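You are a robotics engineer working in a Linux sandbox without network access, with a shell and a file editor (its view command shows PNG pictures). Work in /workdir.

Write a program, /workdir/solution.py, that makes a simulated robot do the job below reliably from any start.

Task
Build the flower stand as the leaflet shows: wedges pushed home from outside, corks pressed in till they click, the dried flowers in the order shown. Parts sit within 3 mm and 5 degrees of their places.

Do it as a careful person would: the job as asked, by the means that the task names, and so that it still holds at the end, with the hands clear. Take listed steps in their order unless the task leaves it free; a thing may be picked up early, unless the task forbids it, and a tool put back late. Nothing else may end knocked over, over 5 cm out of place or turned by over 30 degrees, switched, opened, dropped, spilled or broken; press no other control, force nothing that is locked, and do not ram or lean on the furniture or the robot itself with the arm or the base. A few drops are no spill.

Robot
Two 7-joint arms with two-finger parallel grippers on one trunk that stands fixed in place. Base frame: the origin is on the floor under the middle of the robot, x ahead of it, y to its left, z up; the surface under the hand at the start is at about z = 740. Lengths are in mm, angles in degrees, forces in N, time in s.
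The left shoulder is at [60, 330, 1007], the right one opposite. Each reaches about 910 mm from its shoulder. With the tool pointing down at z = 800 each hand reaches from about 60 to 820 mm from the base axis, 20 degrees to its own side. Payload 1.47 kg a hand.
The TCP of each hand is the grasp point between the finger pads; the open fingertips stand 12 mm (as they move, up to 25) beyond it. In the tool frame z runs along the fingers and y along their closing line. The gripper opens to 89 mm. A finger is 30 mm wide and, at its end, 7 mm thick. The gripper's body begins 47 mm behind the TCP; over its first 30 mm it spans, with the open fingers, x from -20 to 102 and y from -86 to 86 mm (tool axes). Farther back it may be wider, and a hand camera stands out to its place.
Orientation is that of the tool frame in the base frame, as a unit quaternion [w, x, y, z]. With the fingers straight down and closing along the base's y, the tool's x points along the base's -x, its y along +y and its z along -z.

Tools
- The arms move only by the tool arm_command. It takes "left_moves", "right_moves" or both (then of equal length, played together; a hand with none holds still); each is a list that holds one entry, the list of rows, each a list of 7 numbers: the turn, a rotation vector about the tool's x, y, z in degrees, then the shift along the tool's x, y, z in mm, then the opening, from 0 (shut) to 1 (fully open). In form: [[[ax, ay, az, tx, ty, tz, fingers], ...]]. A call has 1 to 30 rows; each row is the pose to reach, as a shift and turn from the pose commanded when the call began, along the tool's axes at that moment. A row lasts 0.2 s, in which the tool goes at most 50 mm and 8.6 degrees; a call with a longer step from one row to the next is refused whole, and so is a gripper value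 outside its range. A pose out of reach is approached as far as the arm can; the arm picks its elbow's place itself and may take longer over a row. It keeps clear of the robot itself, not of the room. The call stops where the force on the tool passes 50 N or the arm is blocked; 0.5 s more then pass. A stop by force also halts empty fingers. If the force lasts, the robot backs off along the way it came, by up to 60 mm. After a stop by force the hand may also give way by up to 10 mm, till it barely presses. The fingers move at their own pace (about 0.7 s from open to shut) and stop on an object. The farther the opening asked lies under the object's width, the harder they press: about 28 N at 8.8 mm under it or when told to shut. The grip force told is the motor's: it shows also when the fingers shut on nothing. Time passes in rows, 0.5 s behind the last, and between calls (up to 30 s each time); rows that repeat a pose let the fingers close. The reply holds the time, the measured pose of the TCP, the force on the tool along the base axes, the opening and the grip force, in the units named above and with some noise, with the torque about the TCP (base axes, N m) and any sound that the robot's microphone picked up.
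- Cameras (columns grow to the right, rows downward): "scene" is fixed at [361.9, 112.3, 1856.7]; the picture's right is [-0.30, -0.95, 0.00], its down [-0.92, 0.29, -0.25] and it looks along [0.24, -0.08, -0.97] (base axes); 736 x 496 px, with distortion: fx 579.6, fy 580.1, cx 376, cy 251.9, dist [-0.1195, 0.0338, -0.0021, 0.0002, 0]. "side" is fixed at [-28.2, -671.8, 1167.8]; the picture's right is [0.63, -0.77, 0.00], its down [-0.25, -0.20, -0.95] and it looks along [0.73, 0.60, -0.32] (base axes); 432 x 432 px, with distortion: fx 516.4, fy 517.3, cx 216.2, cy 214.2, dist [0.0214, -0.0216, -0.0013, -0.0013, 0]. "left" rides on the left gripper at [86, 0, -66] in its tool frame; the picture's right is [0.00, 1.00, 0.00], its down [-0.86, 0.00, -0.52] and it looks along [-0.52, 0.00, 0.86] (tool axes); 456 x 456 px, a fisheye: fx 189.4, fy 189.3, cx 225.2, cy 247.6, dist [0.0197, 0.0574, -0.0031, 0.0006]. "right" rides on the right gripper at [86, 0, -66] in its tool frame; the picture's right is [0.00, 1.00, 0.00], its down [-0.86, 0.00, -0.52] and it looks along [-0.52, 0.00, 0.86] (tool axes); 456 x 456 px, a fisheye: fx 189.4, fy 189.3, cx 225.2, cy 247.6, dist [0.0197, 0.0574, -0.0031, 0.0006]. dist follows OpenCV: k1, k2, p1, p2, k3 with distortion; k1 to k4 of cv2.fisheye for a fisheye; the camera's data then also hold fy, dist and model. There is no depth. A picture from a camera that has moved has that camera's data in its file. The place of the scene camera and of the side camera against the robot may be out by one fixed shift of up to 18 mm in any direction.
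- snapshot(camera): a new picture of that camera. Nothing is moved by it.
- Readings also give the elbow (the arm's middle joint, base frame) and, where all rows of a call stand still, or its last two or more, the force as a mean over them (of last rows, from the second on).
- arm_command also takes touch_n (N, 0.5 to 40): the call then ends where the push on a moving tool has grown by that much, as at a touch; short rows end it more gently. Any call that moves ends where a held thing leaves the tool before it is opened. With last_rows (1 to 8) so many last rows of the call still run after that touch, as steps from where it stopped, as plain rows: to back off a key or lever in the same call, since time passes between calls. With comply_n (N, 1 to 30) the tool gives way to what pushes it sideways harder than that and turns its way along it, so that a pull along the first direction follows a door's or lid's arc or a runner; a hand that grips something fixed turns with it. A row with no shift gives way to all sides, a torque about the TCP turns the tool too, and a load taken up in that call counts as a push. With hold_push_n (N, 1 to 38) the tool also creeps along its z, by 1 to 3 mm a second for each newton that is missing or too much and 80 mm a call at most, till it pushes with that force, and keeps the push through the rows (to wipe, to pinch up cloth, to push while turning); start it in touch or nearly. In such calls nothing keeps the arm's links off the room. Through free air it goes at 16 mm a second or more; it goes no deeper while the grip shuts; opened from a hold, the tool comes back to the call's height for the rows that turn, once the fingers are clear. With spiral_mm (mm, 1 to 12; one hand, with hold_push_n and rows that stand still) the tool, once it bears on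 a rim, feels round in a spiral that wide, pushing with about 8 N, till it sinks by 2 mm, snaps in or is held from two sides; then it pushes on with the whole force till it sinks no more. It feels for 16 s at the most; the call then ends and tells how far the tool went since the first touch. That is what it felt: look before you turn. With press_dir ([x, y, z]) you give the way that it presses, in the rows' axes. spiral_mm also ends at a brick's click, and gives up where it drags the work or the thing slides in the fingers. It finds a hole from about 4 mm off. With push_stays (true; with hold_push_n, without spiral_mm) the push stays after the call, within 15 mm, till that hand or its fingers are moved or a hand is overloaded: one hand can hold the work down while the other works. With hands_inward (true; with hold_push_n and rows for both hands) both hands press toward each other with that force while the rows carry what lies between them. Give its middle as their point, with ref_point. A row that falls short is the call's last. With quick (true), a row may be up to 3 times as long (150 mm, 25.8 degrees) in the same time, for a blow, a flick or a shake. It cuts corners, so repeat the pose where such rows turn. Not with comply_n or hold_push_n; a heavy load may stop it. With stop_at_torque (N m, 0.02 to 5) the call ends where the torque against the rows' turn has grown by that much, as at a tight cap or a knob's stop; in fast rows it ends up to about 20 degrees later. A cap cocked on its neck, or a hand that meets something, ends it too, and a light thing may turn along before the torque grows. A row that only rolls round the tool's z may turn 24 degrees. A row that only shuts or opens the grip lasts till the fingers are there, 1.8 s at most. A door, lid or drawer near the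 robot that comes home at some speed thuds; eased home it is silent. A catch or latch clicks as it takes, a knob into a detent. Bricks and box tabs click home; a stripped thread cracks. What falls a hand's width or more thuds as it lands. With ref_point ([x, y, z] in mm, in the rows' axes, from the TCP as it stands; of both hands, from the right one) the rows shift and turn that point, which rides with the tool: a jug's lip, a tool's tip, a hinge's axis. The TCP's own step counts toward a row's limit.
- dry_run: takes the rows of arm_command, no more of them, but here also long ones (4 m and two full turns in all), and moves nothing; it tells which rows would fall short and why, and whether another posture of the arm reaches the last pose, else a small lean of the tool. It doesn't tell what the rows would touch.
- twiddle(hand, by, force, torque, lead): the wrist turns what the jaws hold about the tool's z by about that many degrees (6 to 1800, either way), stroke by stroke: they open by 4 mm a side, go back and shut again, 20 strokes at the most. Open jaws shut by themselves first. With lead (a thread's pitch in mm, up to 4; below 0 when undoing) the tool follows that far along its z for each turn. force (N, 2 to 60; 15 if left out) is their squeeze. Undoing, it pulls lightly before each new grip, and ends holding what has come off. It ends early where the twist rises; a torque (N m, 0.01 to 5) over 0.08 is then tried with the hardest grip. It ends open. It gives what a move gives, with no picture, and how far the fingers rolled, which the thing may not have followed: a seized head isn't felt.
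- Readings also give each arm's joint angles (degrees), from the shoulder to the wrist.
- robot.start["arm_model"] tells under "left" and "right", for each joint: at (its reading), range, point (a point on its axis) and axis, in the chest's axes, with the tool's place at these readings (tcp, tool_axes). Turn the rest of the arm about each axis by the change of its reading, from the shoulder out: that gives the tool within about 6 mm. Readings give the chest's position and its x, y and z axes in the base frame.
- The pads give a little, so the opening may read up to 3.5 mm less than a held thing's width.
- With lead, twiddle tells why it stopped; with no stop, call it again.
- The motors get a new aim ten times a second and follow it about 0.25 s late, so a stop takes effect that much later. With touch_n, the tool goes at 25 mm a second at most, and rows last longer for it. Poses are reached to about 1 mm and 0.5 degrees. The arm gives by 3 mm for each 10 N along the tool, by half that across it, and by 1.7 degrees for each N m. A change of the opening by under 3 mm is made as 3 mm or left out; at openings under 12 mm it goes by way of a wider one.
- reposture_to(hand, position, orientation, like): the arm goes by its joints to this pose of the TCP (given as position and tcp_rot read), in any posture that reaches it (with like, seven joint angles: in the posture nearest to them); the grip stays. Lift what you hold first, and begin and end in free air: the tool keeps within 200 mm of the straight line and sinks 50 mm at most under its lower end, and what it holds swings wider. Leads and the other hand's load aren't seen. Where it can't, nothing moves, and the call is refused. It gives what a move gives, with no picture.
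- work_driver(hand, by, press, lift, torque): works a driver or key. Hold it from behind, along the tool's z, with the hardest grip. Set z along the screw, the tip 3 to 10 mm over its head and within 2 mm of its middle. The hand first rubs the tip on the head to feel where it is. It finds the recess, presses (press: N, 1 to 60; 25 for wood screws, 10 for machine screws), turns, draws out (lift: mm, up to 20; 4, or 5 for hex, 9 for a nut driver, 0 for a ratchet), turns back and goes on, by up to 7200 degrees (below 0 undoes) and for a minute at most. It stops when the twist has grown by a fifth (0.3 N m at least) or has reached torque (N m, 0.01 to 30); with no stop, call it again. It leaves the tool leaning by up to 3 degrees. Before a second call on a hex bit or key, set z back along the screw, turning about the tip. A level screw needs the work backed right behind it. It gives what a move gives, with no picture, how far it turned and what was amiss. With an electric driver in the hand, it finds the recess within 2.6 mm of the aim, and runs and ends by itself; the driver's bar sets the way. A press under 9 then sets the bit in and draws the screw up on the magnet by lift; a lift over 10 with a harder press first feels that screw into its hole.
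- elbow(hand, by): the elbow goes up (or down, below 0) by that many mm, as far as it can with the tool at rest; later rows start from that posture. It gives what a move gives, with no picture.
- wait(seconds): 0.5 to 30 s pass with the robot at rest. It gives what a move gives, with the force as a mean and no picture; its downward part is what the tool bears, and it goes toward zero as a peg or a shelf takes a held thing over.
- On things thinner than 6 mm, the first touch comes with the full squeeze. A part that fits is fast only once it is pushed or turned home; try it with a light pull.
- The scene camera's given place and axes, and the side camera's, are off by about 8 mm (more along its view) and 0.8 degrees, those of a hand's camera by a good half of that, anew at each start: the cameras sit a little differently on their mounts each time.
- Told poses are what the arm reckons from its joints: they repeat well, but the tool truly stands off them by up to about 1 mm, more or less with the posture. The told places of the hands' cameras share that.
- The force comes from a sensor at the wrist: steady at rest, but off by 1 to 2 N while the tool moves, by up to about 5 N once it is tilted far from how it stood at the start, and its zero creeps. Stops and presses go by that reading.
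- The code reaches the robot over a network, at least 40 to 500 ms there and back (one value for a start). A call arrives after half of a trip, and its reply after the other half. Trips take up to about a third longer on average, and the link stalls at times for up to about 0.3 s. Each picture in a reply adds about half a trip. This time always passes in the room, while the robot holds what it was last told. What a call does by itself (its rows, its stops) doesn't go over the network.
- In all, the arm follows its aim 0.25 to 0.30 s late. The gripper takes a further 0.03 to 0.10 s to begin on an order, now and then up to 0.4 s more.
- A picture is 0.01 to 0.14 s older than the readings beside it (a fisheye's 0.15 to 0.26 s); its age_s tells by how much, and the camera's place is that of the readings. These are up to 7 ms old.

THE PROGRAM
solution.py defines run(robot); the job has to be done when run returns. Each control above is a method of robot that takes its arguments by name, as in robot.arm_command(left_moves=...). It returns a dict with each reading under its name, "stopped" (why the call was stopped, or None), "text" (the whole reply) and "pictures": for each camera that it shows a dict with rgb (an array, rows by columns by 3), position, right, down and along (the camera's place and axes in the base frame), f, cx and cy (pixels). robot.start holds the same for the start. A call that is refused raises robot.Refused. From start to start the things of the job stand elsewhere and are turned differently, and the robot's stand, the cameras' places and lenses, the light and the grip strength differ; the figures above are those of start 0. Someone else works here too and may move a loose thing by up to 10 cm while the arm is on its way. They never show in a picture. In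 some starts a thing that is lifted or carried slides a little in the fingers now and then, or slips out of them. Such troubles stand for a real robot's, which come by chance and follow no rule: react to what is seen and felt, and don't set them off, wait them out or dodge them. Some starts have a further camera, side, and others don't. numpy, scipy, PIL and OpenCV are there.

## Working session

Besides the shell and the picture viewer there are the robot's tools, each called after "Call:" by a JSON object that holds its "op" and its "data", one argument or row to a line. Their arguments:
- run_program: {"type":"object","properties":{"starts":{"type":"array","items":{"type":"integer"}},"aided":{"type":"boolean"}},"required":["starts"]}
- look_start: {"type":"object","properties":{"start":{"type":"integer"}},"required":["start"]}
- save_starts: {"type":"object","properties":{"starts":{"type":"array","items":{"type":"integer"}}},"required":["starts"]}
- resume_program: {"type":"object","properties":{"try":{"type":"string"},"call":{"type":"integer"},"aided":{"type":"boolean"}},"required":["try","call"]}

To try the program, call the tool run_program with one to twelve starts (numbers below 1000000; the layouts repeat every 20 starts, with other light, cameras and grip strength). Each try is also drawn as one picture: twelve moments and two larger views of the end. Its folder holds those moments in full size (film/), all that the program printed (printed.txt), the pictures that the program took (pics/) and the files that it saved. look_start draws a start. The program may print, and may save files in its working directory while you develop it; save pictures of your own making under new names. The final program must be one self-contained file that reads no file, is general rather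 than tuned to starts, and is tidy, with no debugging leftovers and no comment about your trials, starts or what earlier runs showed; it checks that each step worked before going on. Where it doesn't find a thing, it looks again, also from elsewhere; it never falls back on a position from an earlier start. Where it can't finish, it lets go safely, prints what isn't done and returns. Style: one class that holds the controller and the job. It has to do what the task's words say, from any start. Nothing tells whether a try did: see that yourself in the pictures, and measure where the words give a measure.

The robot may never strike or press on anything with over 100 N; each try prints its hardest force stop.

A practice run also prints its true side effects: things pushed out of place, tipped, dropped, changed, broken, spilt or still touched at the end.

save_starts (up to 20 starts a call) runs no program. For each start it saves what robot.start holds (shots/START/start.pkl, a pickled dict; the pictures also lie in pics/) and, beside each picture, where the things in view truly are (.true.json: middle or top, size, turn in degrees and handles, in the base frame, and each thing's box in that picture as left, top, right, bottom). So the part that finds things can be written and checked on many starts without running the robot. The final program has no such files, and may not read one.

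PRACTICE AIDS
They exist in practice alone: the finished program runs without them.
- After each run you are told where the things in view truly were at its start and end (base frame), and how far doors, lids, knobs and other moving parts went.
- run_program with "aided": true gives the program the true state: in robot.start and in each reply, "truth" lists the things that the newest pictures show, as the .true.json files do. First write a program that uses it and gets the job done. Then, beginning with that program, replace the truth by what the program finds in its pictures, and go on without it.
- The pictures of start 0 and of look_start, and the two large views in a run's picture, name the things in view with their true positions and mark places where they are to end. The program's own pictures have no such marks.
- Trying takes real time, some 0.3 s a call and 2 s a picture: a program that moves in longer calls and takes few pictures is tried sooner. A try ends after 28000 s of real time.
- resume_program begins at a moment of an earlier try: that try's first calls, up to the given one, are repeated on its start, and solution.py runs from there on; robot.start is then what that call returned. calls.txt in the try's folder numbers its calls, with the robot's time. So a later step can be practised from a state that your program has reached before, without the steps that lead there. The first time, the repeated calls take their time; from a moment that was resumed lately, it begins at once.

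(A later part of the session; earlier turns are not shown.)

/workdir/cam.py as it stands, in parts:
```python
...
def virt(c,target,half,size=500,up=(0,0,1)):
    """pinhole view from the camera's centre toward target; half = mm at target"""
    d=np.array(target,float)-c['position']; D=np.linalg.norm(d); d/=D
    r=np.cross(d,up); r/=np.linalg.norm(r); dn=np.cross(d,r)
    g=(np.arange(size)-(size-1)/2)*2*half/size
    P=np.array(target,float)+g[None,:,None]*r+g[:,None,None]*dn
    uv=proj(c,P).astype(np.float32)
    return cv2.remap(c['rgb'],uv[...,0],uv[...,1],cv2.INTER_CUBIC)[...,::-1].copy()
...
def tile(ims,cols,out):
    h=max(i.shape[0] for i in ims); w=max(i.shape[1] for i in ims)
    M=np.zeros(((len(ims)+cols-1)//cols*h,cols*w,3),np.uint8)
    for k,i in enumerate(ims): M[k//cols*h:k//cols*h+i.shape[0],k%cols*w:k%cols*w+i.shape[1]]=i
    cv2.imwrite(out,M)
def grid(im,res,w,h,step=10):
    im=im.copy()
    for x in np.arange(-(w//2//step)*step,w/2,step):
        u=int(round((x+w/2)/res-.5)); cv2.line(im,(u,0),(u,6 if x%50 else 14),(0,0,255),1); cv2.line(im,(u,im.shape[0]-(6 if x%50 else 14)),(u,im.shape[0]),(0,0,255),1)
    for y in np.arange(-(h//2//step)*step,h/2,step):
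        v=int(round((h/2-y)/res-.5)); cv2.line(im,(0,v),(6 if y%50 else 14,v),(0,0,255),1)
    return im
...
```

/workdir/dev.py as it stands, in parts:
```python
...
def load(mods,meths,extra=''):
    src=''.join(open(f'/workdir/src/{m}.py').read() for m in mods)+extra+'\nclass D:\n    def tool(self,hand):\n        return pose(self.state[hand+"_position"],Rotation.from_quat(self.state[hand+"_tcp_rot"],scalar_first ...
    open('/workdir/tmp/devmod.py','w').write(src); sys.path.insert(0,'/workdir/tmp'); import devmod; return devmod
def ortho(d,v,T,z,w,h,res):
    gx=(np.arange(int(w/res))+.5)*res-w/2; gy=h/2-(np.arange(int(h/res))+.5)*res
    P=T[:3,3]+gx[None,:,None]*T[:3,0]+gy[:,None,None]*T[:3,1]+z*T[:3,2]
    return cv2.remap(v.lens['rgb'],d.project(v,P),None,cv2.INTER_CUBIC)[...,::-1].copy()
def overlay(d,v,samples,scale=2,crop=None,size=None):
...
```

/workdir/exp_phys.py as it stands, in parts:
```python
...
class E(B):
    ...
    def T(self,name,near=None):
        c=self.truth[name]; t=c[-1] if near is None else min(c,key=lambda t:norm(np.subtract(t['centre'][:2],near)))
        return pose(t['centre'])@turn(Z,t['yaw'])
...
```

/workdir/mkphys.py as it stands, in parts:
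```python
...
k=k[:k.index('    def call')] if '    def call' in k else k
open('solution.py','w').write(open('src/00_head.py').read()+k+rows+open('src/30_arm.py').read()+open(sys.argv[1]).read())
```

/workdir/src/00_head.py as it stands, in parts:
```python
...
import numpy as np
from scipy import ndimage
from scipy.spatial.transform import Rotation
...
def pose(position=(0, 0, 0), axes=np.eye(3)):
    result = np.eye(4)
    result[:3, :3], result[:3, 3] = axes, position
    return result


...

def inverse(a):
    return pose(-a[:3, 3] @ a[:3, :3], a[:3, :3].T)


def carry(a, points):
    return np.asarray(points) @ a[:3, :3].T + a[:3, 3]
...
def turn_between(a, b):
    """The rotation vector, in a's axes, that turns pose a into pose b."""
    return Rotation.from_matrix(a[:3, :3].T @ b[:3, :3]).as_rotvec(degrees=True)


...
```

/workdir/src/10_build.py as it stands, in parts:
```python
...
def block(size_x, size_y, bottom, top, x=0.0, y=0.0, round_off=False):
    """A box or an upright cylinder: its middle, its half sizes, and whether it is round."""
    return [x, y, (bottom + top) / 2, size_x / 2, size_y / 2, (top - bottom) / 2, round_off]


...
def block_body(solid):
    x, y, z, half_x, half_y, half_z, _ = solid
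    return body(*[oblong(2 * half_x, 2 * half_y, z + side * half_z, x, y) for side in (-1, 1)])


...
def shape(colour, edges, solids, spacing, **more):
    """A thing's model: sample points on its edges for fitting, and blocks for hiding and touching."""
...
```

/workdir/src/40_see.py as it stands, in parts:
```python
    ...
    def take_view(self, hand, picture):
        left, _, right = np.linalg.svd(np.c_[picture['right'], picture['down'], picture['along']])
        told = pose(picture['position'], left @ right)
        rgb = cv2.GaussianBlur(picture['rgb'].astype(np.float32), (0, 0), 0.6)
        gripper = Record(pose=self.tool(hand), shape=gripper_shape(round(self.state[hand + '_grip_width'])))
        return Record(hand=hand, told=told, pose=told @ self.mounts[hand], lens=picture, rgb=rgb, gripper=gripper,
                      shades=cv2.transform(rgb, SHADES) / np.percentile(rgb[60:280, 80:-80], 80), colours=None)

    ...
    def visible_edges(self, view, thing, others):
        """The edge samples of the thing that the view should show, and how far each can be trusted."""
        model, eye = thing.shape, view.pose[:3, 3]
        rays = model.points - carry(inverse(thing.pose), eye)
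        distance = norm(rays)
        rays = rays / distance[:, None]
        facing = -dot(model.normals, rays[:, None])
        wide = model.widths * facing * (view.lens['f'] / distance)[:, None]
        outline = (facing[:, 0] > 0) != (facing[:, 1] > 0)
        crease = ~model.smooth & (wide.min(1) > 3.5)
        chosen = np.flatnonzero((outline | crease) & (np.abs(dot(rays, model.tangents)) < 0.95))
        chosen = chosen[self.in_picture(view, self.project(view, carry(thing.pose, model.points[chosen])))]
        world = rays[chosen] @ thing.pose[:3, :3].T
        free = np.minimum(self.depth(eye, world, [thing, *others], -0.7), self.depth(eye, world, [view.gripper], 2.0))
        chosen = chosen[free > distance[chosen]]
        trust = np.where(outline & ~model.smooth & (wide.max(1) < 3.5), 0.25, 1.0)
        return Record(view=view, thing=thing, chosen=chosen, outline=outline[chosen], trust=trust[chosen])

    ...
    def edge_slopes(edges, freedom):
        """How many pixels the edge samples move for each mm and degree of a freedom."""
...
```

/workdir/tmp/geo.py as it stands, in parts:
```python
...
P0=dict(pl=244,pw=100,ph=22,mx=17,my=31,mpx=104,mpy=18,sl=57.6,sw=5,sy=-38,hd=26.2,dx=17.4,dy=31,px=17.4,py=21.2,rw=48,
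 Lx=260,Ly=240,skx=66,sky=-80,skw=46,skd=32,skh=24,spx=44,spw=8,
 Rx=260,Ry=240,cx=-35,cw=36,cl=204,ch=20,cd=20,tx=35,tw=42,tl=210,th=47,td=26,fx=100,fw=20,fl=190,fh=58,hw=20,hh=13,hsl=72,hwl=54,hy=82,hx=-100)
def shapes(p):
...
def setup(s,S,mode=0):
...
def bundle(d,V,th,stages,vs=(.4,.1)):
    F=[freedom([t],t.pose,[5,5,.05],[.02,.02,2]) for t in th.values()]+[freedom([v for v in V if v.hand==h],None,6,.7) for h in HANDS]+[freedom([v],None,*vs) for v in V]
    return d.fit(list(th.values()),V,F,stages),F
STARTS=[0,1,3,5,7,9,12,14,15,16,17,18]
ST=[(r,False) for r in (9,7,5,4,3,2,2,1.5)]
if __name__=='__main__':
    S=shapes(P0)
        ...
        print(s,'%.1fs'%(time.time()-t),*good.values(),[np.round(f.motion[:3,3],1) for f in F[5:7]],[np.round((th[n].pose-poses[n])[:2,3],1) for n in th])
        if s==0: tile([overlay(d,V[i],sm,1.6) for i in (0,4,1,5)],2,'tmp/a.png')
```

```bash
cd /workdir; cat > tmp/geo2.py <<'E'
exec(open('tmp/geo.py').read().split("if __name__")[0])
p=dict(P0); names=[k for k in p if k not in ('pl',)]
mode=int(sys.argv[1]); ST2=[(r,False) for r in (9,7,5,4,3,3,2,2)]
data=[setup(s,shapes(p),mode) for s in STARTS]
for it in range(7):
    S=shapes(p); dS={k:shapes({**p,k:p[k]+.002}) for k in names}; H=np.eye(len(names))/25; b=np.zeros(len(names)); out=[]; VN=[]
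    for d,V,th,poses,tr in data:
        for n in th: th[n].shape=S[n]
        sm,F=bundle(d,V,th,ST2 if it==0 else [(r,False) for r in (4,3,2.5,2.5 if it<4 else 1.5)],vs=(.4,.1) if it==0 else (.03,.01))
        A=np.concatenate([np.concatenate([d.edge_slopes(e,f) for f in F],1) for e in sm]); r=np.concatenate([e.offset for e in sm]); w=np.concatenate([e.clear*e.trust for e in sm])/(1+(r/(1.5 if it<4 else .6))**2)**2
        B=np.concatenate([np.stack([dot(((dS[k][e.thing.kind].points-S[e.thing.kind].points)[e.chosen]/.002)@e.thing.pose[:3,:3].T,e.across) if len(dS[k][e.thing.kind].points)==len(S[e.thing.kind].points) else 0*e.offset for k in names],1) for e in sm])
        sp=np.concatenate([f.spread for f in F]); AA=(A.T*w)@A+np.diag(sp**-2.); AB=(A.T*w)@B; K=np.linalg.solve(AA,AB)
        H+=(B.T*w)@B-AB.T@K; b+=(B.T*w)@r-K.T@((A.T*w)@r); out.append([np.mean(np.concatenate([(abs(e.offset)<.8)&(e.clear>.3) for e in sm if e.thing is th[n]])) for n in th]+[np.sqrt(np.sum(w*r*r)/w.sum())])
    dp=np.linalg.solve(H,b)
    for k,x in zip(names,dp): p[k]+=x*(1.5 if it<4 else 1)
    print(np.mean(out,0).round(3))
print({k:round(float(v),1) for k,v in p.items()}); pickle.dump(p,open('tmp/p.pkl','wb'))
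S=shapes(p)
for mode in (0,1):
  E=[];N=[];Q=[]
  for s in STARTS:
    d,V,th,poses,tr=setup(s,S,mode); sm,F=bundle(d,V,th,ST,vs=(1,.3)); E.append([(th[n].pose-poses[n])[:2,3] for n in th]); N.append([np.r_[f.motion[:3,3],turn_between(pose(),f.motion)] for f in F[7:]])
    if s==5 and mode==0: tile([overlay(d,V[i],sm,crop=((228,170),130),size=700) for i in (4,1,5,7)],2,'tmp/a.png')
  print(mode,'err mean',np.mean(E,0).round(1).tolist(),'sd',np.std(E,0).round(1).tolist(),'view noise',np.std(np.reshape(N,(-1,6)),0).round(2))
E
python3 -c "
import sys; sys.path.insert(0,'.'); sys.argv=['',0]; exec(open('tmp/geo2.py').read())"
```

```text
[0.895 0.939 0.894 0.74  0.445 0.381]
[0.887 0.934 0.896 0.748 0.475 0.374]
[0.315 0.305 0.279 0.229 0.194 0.777]/workdir/tmp/devmod.py:325: RuntimeWarning: overflow encountered in matmul
  member.pose = frame @ motion @ inverse(frame) @ member.pose
/workdir/tmp/devmod.py:325: RuntimeWarning: invalid value encountered in matmul
  member.pose = frame @ motion @ inverse(frame) @ member.pose
numpy/_core/numeric.py:1753: RuntimeWarning: overflow encountered in multiply
  multiply(a1, b2, out=cp0)
numpy/_core/numeric.py:1754: RuntimeWarning: overflow encountered in multiply
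  tmp = np.multiply(a2, b1, out=...)
numpy/_core/numeric.py:1755: RuntimeWarning: invalid value encountered in subtract
  cp0 -= tmp
numpy/_core/numeric.py:1756: RuntimeWarning: overflow encountered in multiply
  multiply(a2, b0, out=cp1)
numpy/_core/numeric.py:1757: RuntimeWarning: overflow encountered in multiply
  multiply(a0, b2, out=tmp)
numpy/_core/numeric.py:1758: RuntimeWarning: invalid value encountered in subtract
  cp1 -= tmp
numpy/_core/numeric.py:1759: RuntimeWarning: overflow encountered in multiply
  multiply(a0, b1, out=cp2)
numpy/_core/numeric.py:1760: RuntimeWarning: overflow encountered in multiply
  multiply(a1, b0, out=tmp)
numpy/_core/numeric.py:1761: RuntimeWarning: invalid value encountered in subtract
  cp2 -= tmp
/workdir/tmp/devmod.py:34: RuntimeWarning: overflow encountered in matmul
  return pose(-a[:3, 3] @ a[:3, :3], a[:3, :3].T)
/workdir/tmp/devmod.py:34: RuntimeWarning: invalid value encountered in matmul
  return pose(-a[:3, 3] @ a[:3, :3], a[:3, :3].T)
/workdir/tmp/devmod.py:314: RuntimeWarning: overflow encountered in square
  weighted = slopes.T * (weights / (1 + ((offsets - slopes @ change) / scale) ** 2) ** 2)
/workdir/tmp/devmod.py:319: RuntimeWarning: overflow encountered in subtract
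  edges.offset -= moves
/workdir/tmp/devmod.py:336: RuntimeWarning: invalid value encountered in matmul
  across = sign * edges.across @ frame[:3, :3]
/workdir/tmp/devmod.py:38: RuntimeWarning: invalid value encountered in matmul
  return np.asarray(points) @ a[:3, :3].T + a[:3, 3]
<string>:10: RuntimeWarning: overflow encountered in square
<string>:11: RuntimeWarning: invalid value encountered in multiply
<string>:12: RuntimeWarning: invalid value encountered in multiply
Traceback (most recent call last):
  File "<string>", line 2, in <module>
    import sys; sys.path.insert(0,'.'); sys.argv=['',0]; exec(open('tmp/geo2.py').read())
                                                         ~~~~^^^^^^^^^^^^^^^^^^^^^^^^^^^^
  File "<string>", line 12, in <module>
numpy.linalg.LinAlgError: Singular matrix
```

View /workdir/tmp/a.png

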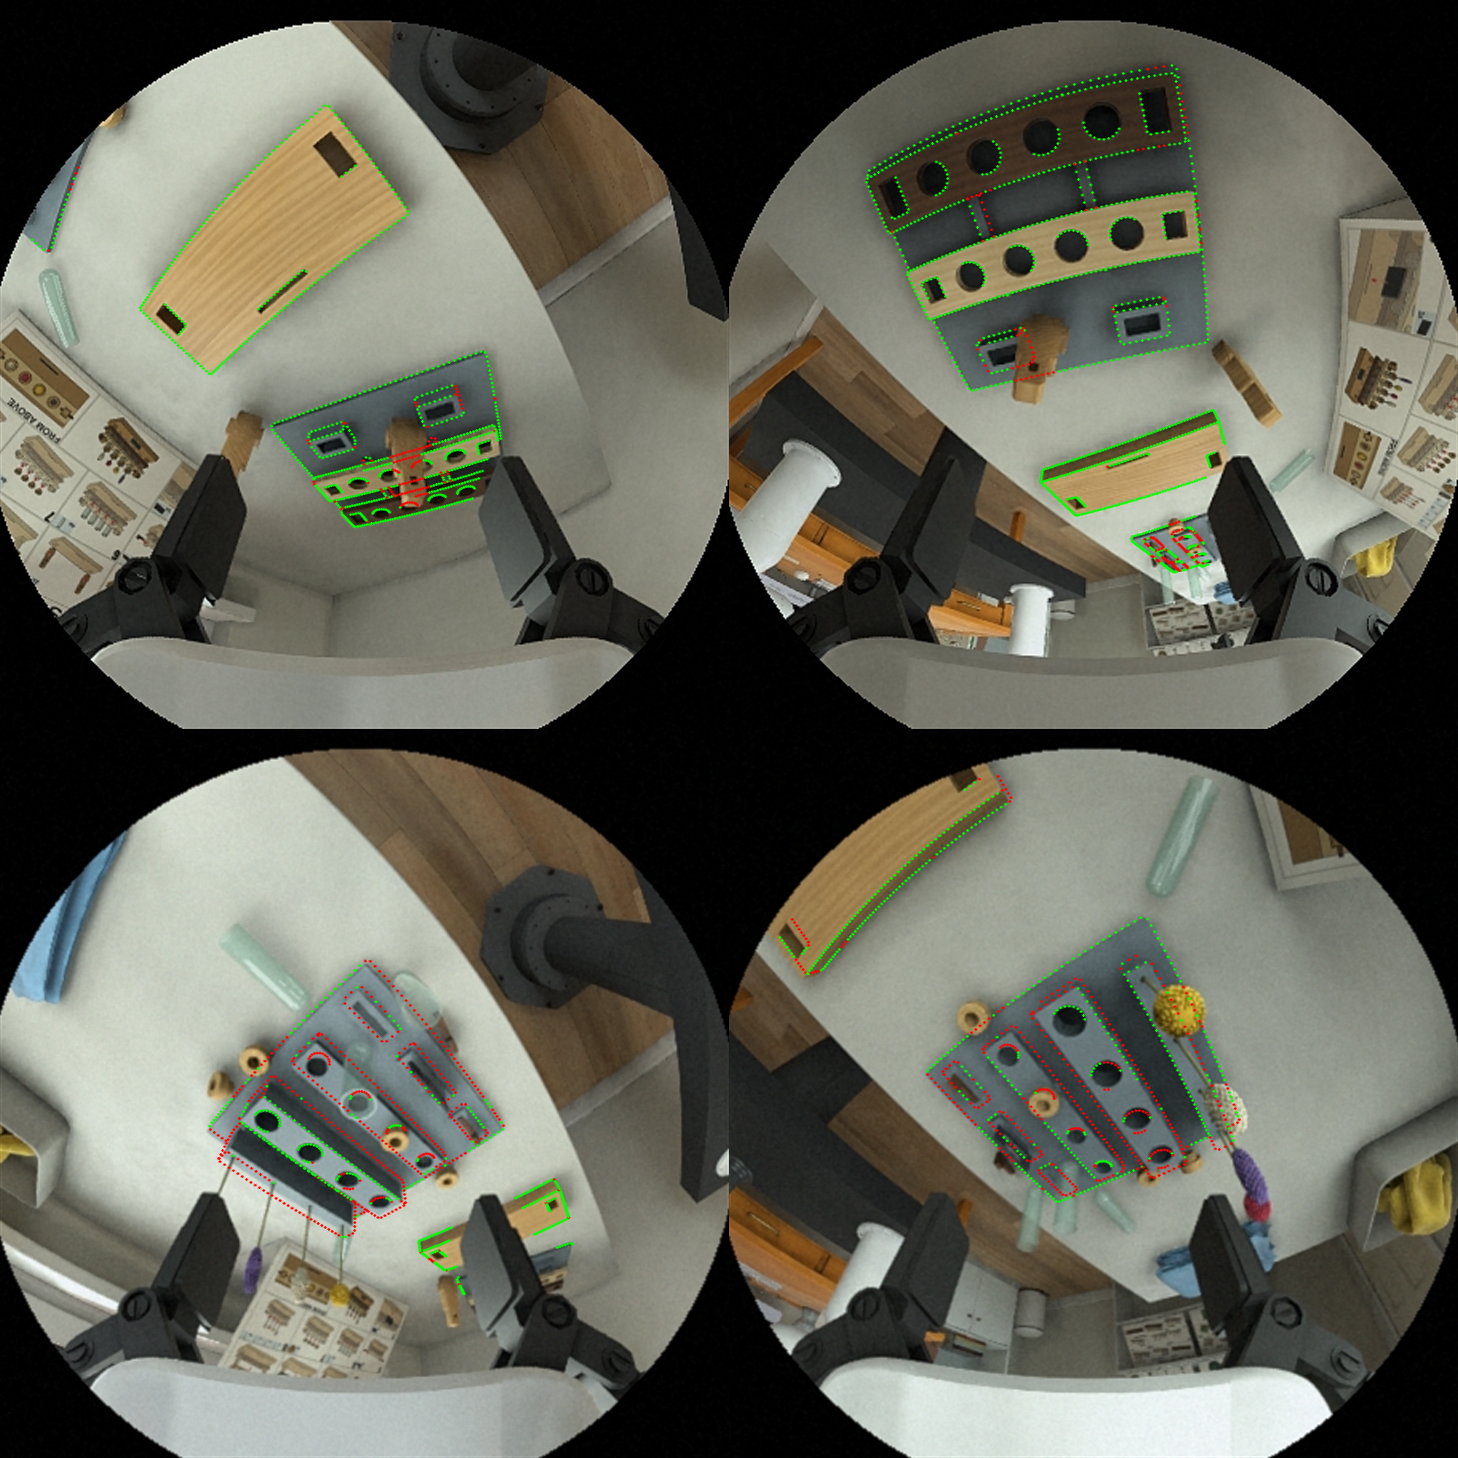

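```bash
cd /workdir; python3 - <<'E'
import re
s=open('src/00_head.py').read()
s=s.replace('''def inverse(a):
    return pose(-a[:3, 3] @ a[:3, :3], a[:3, :3].T)


''','').replace("from scipy import ndimage","from numpy.linalg import inv as inverse\nfrom scipy import ndimage")
open('src/00_head.py','w').write(s)
s=open('src/40_see.py').read()
s=s.replace("crease = ~model.smooth & (wide.min(1) > 3.5)","crease = ~model.smooth & (facing > 0).all(1)")
s=s.replace("trust = np.where(outline & ~model.smooth & (wide.max(1) < 3.5), 0.25, 1.0)","narrow = ~model.smooth & (np.where(outline, wide.max(1), wide.min(1)) < 3.5)\n        trust = np.where(narrow, np.where(outline, 0.4, 0.15), 1.0)")
open('src/40_see.py','w').write(s)
s=open('tmp/geo2.py').read()
s=s.replace("range(7)","range(12)").replace("for r in (4,3,2.5,2.5 if it<4 else 1.5)","for r in ((6,5,5) if it<5 else (3,3,3) if it<9 else (2,1.5))").replace("(1.5 if it<4 else .6)","(4 if it<5 else 1.5 if it<9 else .6)").replace("(1.5 if it<4 else 1)","1")
s=s.replace("    S=shapes(p); dS","    if it in (3,6): data=[setup(s,shapes(p),mode) for s in STARTS]\n    S=shapes(p); dS").replace("ST2 if it==0","ST2[:6] if it in (0,3,6)").replace("(.4,.1) if it==0","(.4,.1) if it in (0,3,6)")
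open('tmp/geo2.py','w').write(s)
E
python3 -c "
import sys; sys.path.insert(0,'.'); sys.argv=['',0]; exec(open('tmp/geo2.py').read())" 2>&1 | tail -6
```

```text
[0.871 0.901 0.884 0.679 0.54  0.234]
[0.878 0.902 0.882 0.679 0.541 0.227]
[0.889 0.901 0.881 0.676 0.549 0.222]
{'pl': 244.0, 'pw': 100.0, 'ph': 21.7, 'mx': 16.1, 'my': 30.2, 'mpx': 103.9, 'mpy': 17.9, 'sl': 56.8, 'sw': 5.0, 'sy': -37.9, 'hd': 25.3, 'dx': 16.9, 'dy': 30.6, 'px': 16.6, 'py': 20.3, 'rw': 48.0, 'Lx': 259.9, 'Ly': 239.6, 'skx': 64.0, 'sky': -79.5, 'skw': 45.0, 'skd': 25.0, 'skh': 18.0, 'spx': 43.9, 'spw': 7.7, 'Rx': 260.1, 'Ry': 240.7, 'cx': -33.9, 'cw': 34.1, 'cl': 199.6, 'ch': 23.6, 'cd': 19.0, 'tx': 34.4, 'tw': 36.1, 'tl': 208.7, 'th': 47.0, 'td': 28.0, 'fx': 99.9, 'fw': 19.2, 'fl': 185.7, 'fh': 47.4, 'hw': 14.4, 'hh': 9.7, 'hsl': 71.2, 'hwl': 59.9, 'hy': 88.9, 'hx': -100.3}
0 err mean [[-0.0, -0.5], [0.2, 0.0], [0.2, -0.2], [-0.0, -0.0], [-0.7, -0.9]] sd [[0.6, 0.7], [1.1, 0.6], [0.9, 0.6], [0.8, 0.7], [0.8, 0.6]] view noise [0.39 0.26 0.41 0.13 0.15 0.19]
1 err mean [[0.0, -0.3], [0.0, 0.3], [0.1, 0.1], [-0.1, 0.3], [-0.5, -0.8]] sd [[0.5, 0.4], [0.7, 0.4], [0.4, 0.6], [0.3, 0.6], [0.7, 0.5]] view noise [0.37 0.24 0.33 0.13 0.14 0.2 ]
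```

```bash
cd /workdir; cat > tmp/geo3.py <<'E'
exec(open('tmp/geo.py').read().split("if __name__")[0])
p=dict(P0); p.update(skx=64,skw=45,skd=28,skh=20); S=shapes(p); b=block(260,240,0,8); S['R']=shape('slate',[block_body(b)],S['R'].solids,6)
hs=[8,13,20,46,50,58]; acc={h:[] for h in hs}; accL={h:[] for h in (8,16,20)}
np.set_printoptions(suppress=True,linewidth=200)
for s in STARTS:
    d,V,th,poses,tr=setup(s,S,1); sm,F=bundle(d,V,th,ST)
    for h in hs: acc[h]+=[cv2.cvtColor(ortho(d,v,th['R'].pose,h,280,250,.6),cv2.COLOR_BGR2GRAY)/np.percentile(v.rgb[60:280,80:-80],80) for v in V if v.hand=='right']
    for h in accL: accL[h]+=[cv2.cvtColor(ortho(d,v,th['L'].pose,h,280,250,.6),cv2.COLOR_BGR2GRAY)/np.percentile(v.rgb[60:280,80:-80],80) for v in V[2::2]]
    if s<4:
        shots=pickle.load(open(f'runs/005_start{s}/shots.pkl','rb'))[0]
        for i in (0,2,4,6,8): d.state=shots[i][2]; v=d.take_view('left',shots[i][1]); R=inverse(v.gripper.pose)@v.told; print(s,i,R[:3,3].round(2),turn_between(pose(),R).round(2),v.told[:3,3].round(2))
ims=[grid(cv2.cvtColor(np.clip(np.median(a,0)*300,0,255).astype(np.uint8),cv2.COLOR_GRAY2BGR),.6,280,250) for a in list(acc.values())+list(accL.values())]
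tile(ims,3,'tmp/a.png'); pickle.dump((acc,accL),open('tmp/acc.pkl','wb'))
E
python3 -c "
import sys; sys.path.insert(0,'.'); exec(open('tmp/geo3.py').read())" 2>&1 | tail -15
```

```text
0 0 [ 85.53  -0.29 -66.27] [-24.49 -24.49  87.42] [ 471.1   70.9 1014.9]
0 2 [ 86.78  -0.86 -66.72] [-24.4  -24.5   87.48] [ 700.7   80.5 1015.7]
0 4 [ 86.65   0.62 -67.12] [-24.32 -24.2   87.54] [ 701.4  360.7 1016. ]
0 6 [ 85.83   0.65 -66.71] [-24.44 -24.26  87.53] [ 470.4  371.  1015.6]
0 8 [ 85.83   0.65 -66.71] [-24.43 -24.26  87.54] [ 470.5  370.9 1015.6]
1 0 [ 87.58  -0.5  -66.43] [-24.42 -24.35  87.65] [ 463.4  100.4 1015.7]
1 2 [ 87.04   0.43 -66.63] [-24.6  -24.33  87.6 ] [ 694.1  109.8 1015.5]
1 4 [ 85.5    0.82 -66.73] [-24.33 -24.5   87.5 ] [ 695.1  390.8 1015.7]
1 6 [ 85.59  -0.93 -66.99] [-24.22 -24.35  87.56] [ 463.4  400.5 1015.5]
1 8 [ 85.58  -1.07 -66.99] [-24.22 -24.35  87.56] [ 463.4  400.5 1015.5]
3 0 [ 86.54  -0.12 -66.64] [-24.21 -24.49  87.72] [ 464.6  -32.8 1015.6]
3 2 [ 87.16  -0.28 -66.71] [-24.44 -24.26  87.58] [ 694.5  -23.3 1015.3]
3 4 [ 86.16   0.68 -66.6 ] [-24.51 -24.47  87.6 ] [ 695.2  257.5 1015.5]
3 6 [ 85.03   0.32 -66.53] [-24.34 -24.5   87.58] [ 464.   267.6 1015.5]
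3 8 [ 85.38   0.09 -66.57] [-24.34 -24.51  87.58] [ 464.   267.6 1015.5]
```

View /workdir/tmp/a.png

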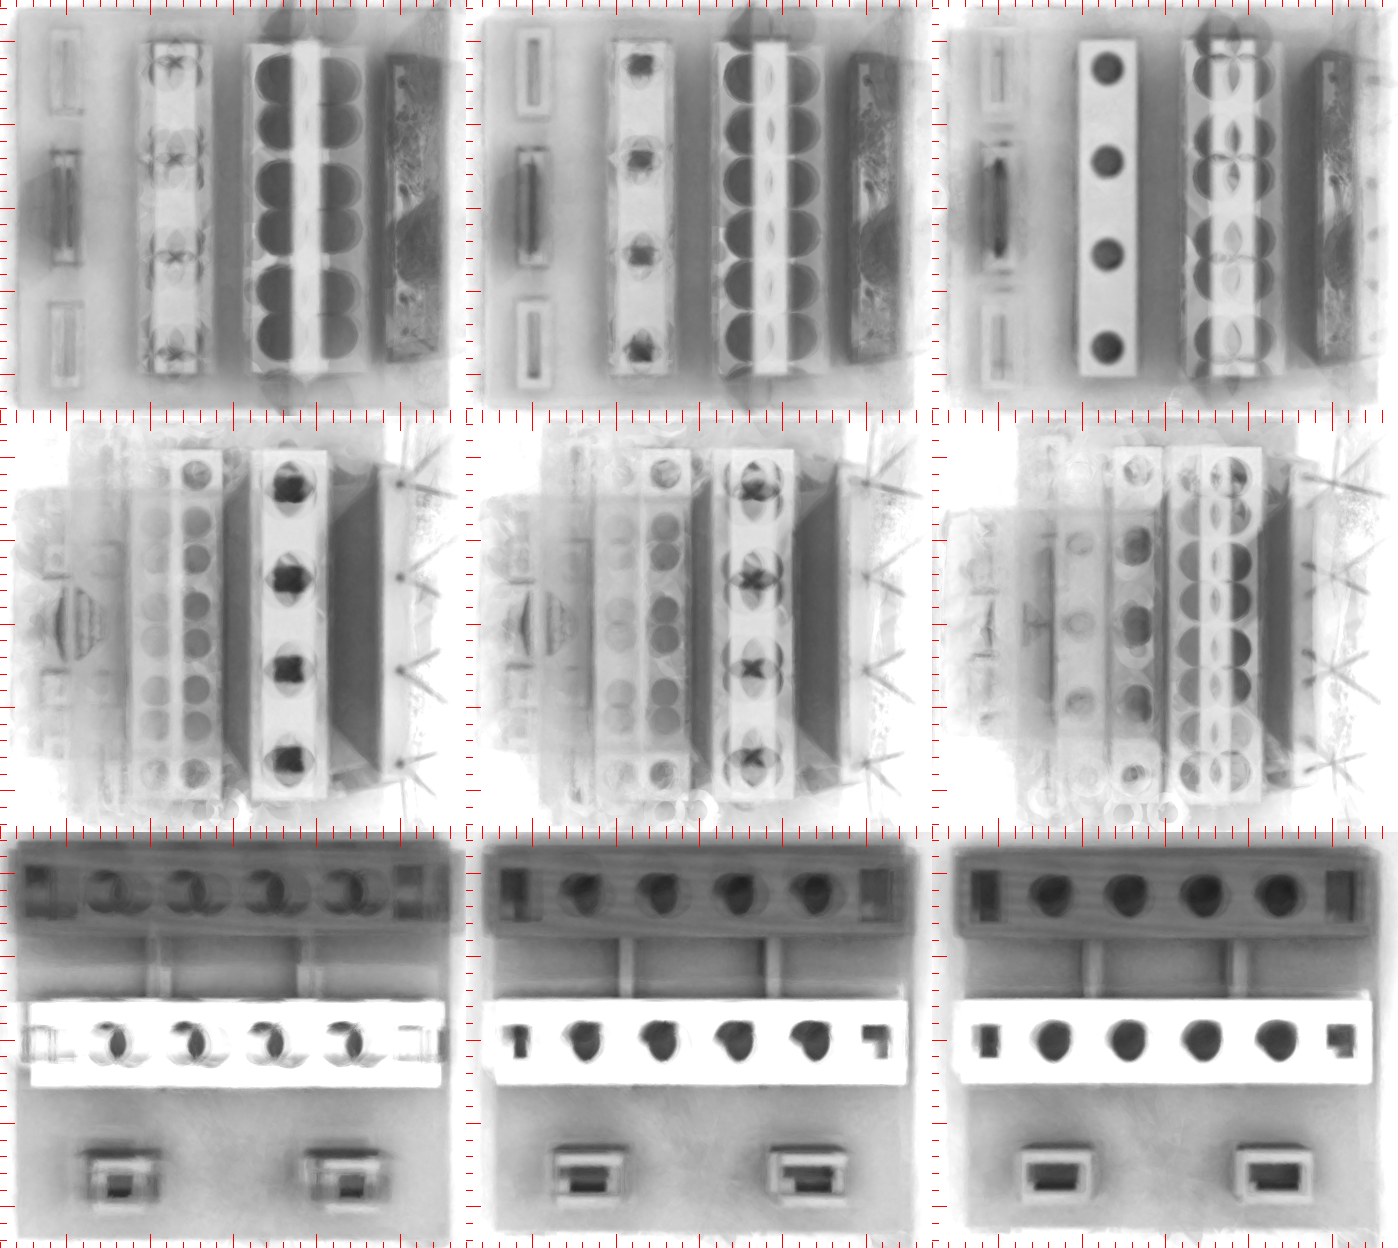

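```bash
cd /workdir; sed -i "s/^p=dict(P0);/p=dict(P0); p.update(skx=64,skw=43,skd=30,skh=22,cw=34,cl=202,th=39,tw=42,fw=22,fh=47,hsl=70,hwl=53,hy=82);/; s/range(12)/range(5,12)/; s/if it in (3,6): data/if it in (7,): data/; s/(0,3,6)/(5,7)/g" tmp/geo2.py; python3 -c "
import sys; sys.path.insert(0,'.'); sys.argv=['',1]; exec(open('tmp/geo2.py').read())" 2>&1 | tail -4
cat > tmp/v4.py <<'E'
import sys,pickle,numpy as np,cv2
sys.path.insert(0,'.')
from cam import *
sh=pickle.load(open('runs/003_start0/shots.pkl','rb')); B=pickle.load(open('runs/007_start60/shots.pkl','rb'))
ims=[virt(sh[i][1],(601,281,802),70,400) for i in (12,13)]+[virt(sh[i][1],(457,-296,750),30,400) for i in (20,21)]
ims+=[virt(sh[i][1],(660,-420,753),30,400) for i in (22,23,24)]+[virt(B[0][1],(635,-298,820),50,400)]
ims+=[cv2.resize(B[i][1]['rgb'][60:400,58:398,::-1],(400,400),interpolation=cv2.INTER_CUBIC) for i in (3,6,8,9,10,11,12,13)]
tile(ims,4,'tmp/a.png')
E
python3 tmp/v4.py
```

```text
[0.92  0.898 0.872 0.733 0.674 0.189]
{'pl': 244.0, 'pw': 100.0, 'ph': 21.7, 'mx': 16.2, 'my': 30.3, 'mpx': 104.0, 'mpy': 18.0, 'sl': 56.9, 'sw': 5.0, 'sy': -37.9, 'hd': 25.3, 'dx': 16.9, 'dy': 30.6, 'px': 16.6, 'py': 20.3, 'rw': 48.0, 'Lx': 259.9, 'Ly': 239.5, 'skx': 65.1, 'sky': -80.3, 'skw': 44.9, 'skd': 31.4, 'skh': 24.8, 'spx': 44.0, 'spw': 7.8, 'Rx': 259.6, 'Ry': 240.4, 'cx': -34.6, 'cw': 34.7, 'cl': 201.7, 'ch': 19.8, 'cd': 19.1, 'tx': 35.4, 'tw': 40.7, 'tl': 208.1, 'th': 38.7, 'td': 25.2, 'fx': 100.0, 'fw': 18.8, 'fl': 187.6, 'fh': 47.0, 'hw': 19.5, 'hh': 13.5, 'hsl': 71.3, 'hwl': 52.0, 'hy': 81.5, 'hx': -99.3}
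0 err mean [[-0.1, -0.5], [0.4, 0.0], [0.4, -0.2], [0.2, 0.0], [-0.8, -0.4]] sd [[0.5, 0.6], [1.0, 0.5], [0.9, 0.5], [0.8, 0.5], [0.7, 0.6]] view noise [0.3  0.28 0.45 0.09 0.11 0.13]
1 err mean [[-0.0, -0.3], [0.2, 0.2], [0.2, 0.1], [0.0, 0.2], [-0.4, -0.3]] sd [[0.3, 0.3], [0.5, 0.3], [0.3, 0.5], [0.3, 0.5], [0.2, 0.4]] view noise [0.22 0.23 0.34 0.08 0.09 0.12]
```

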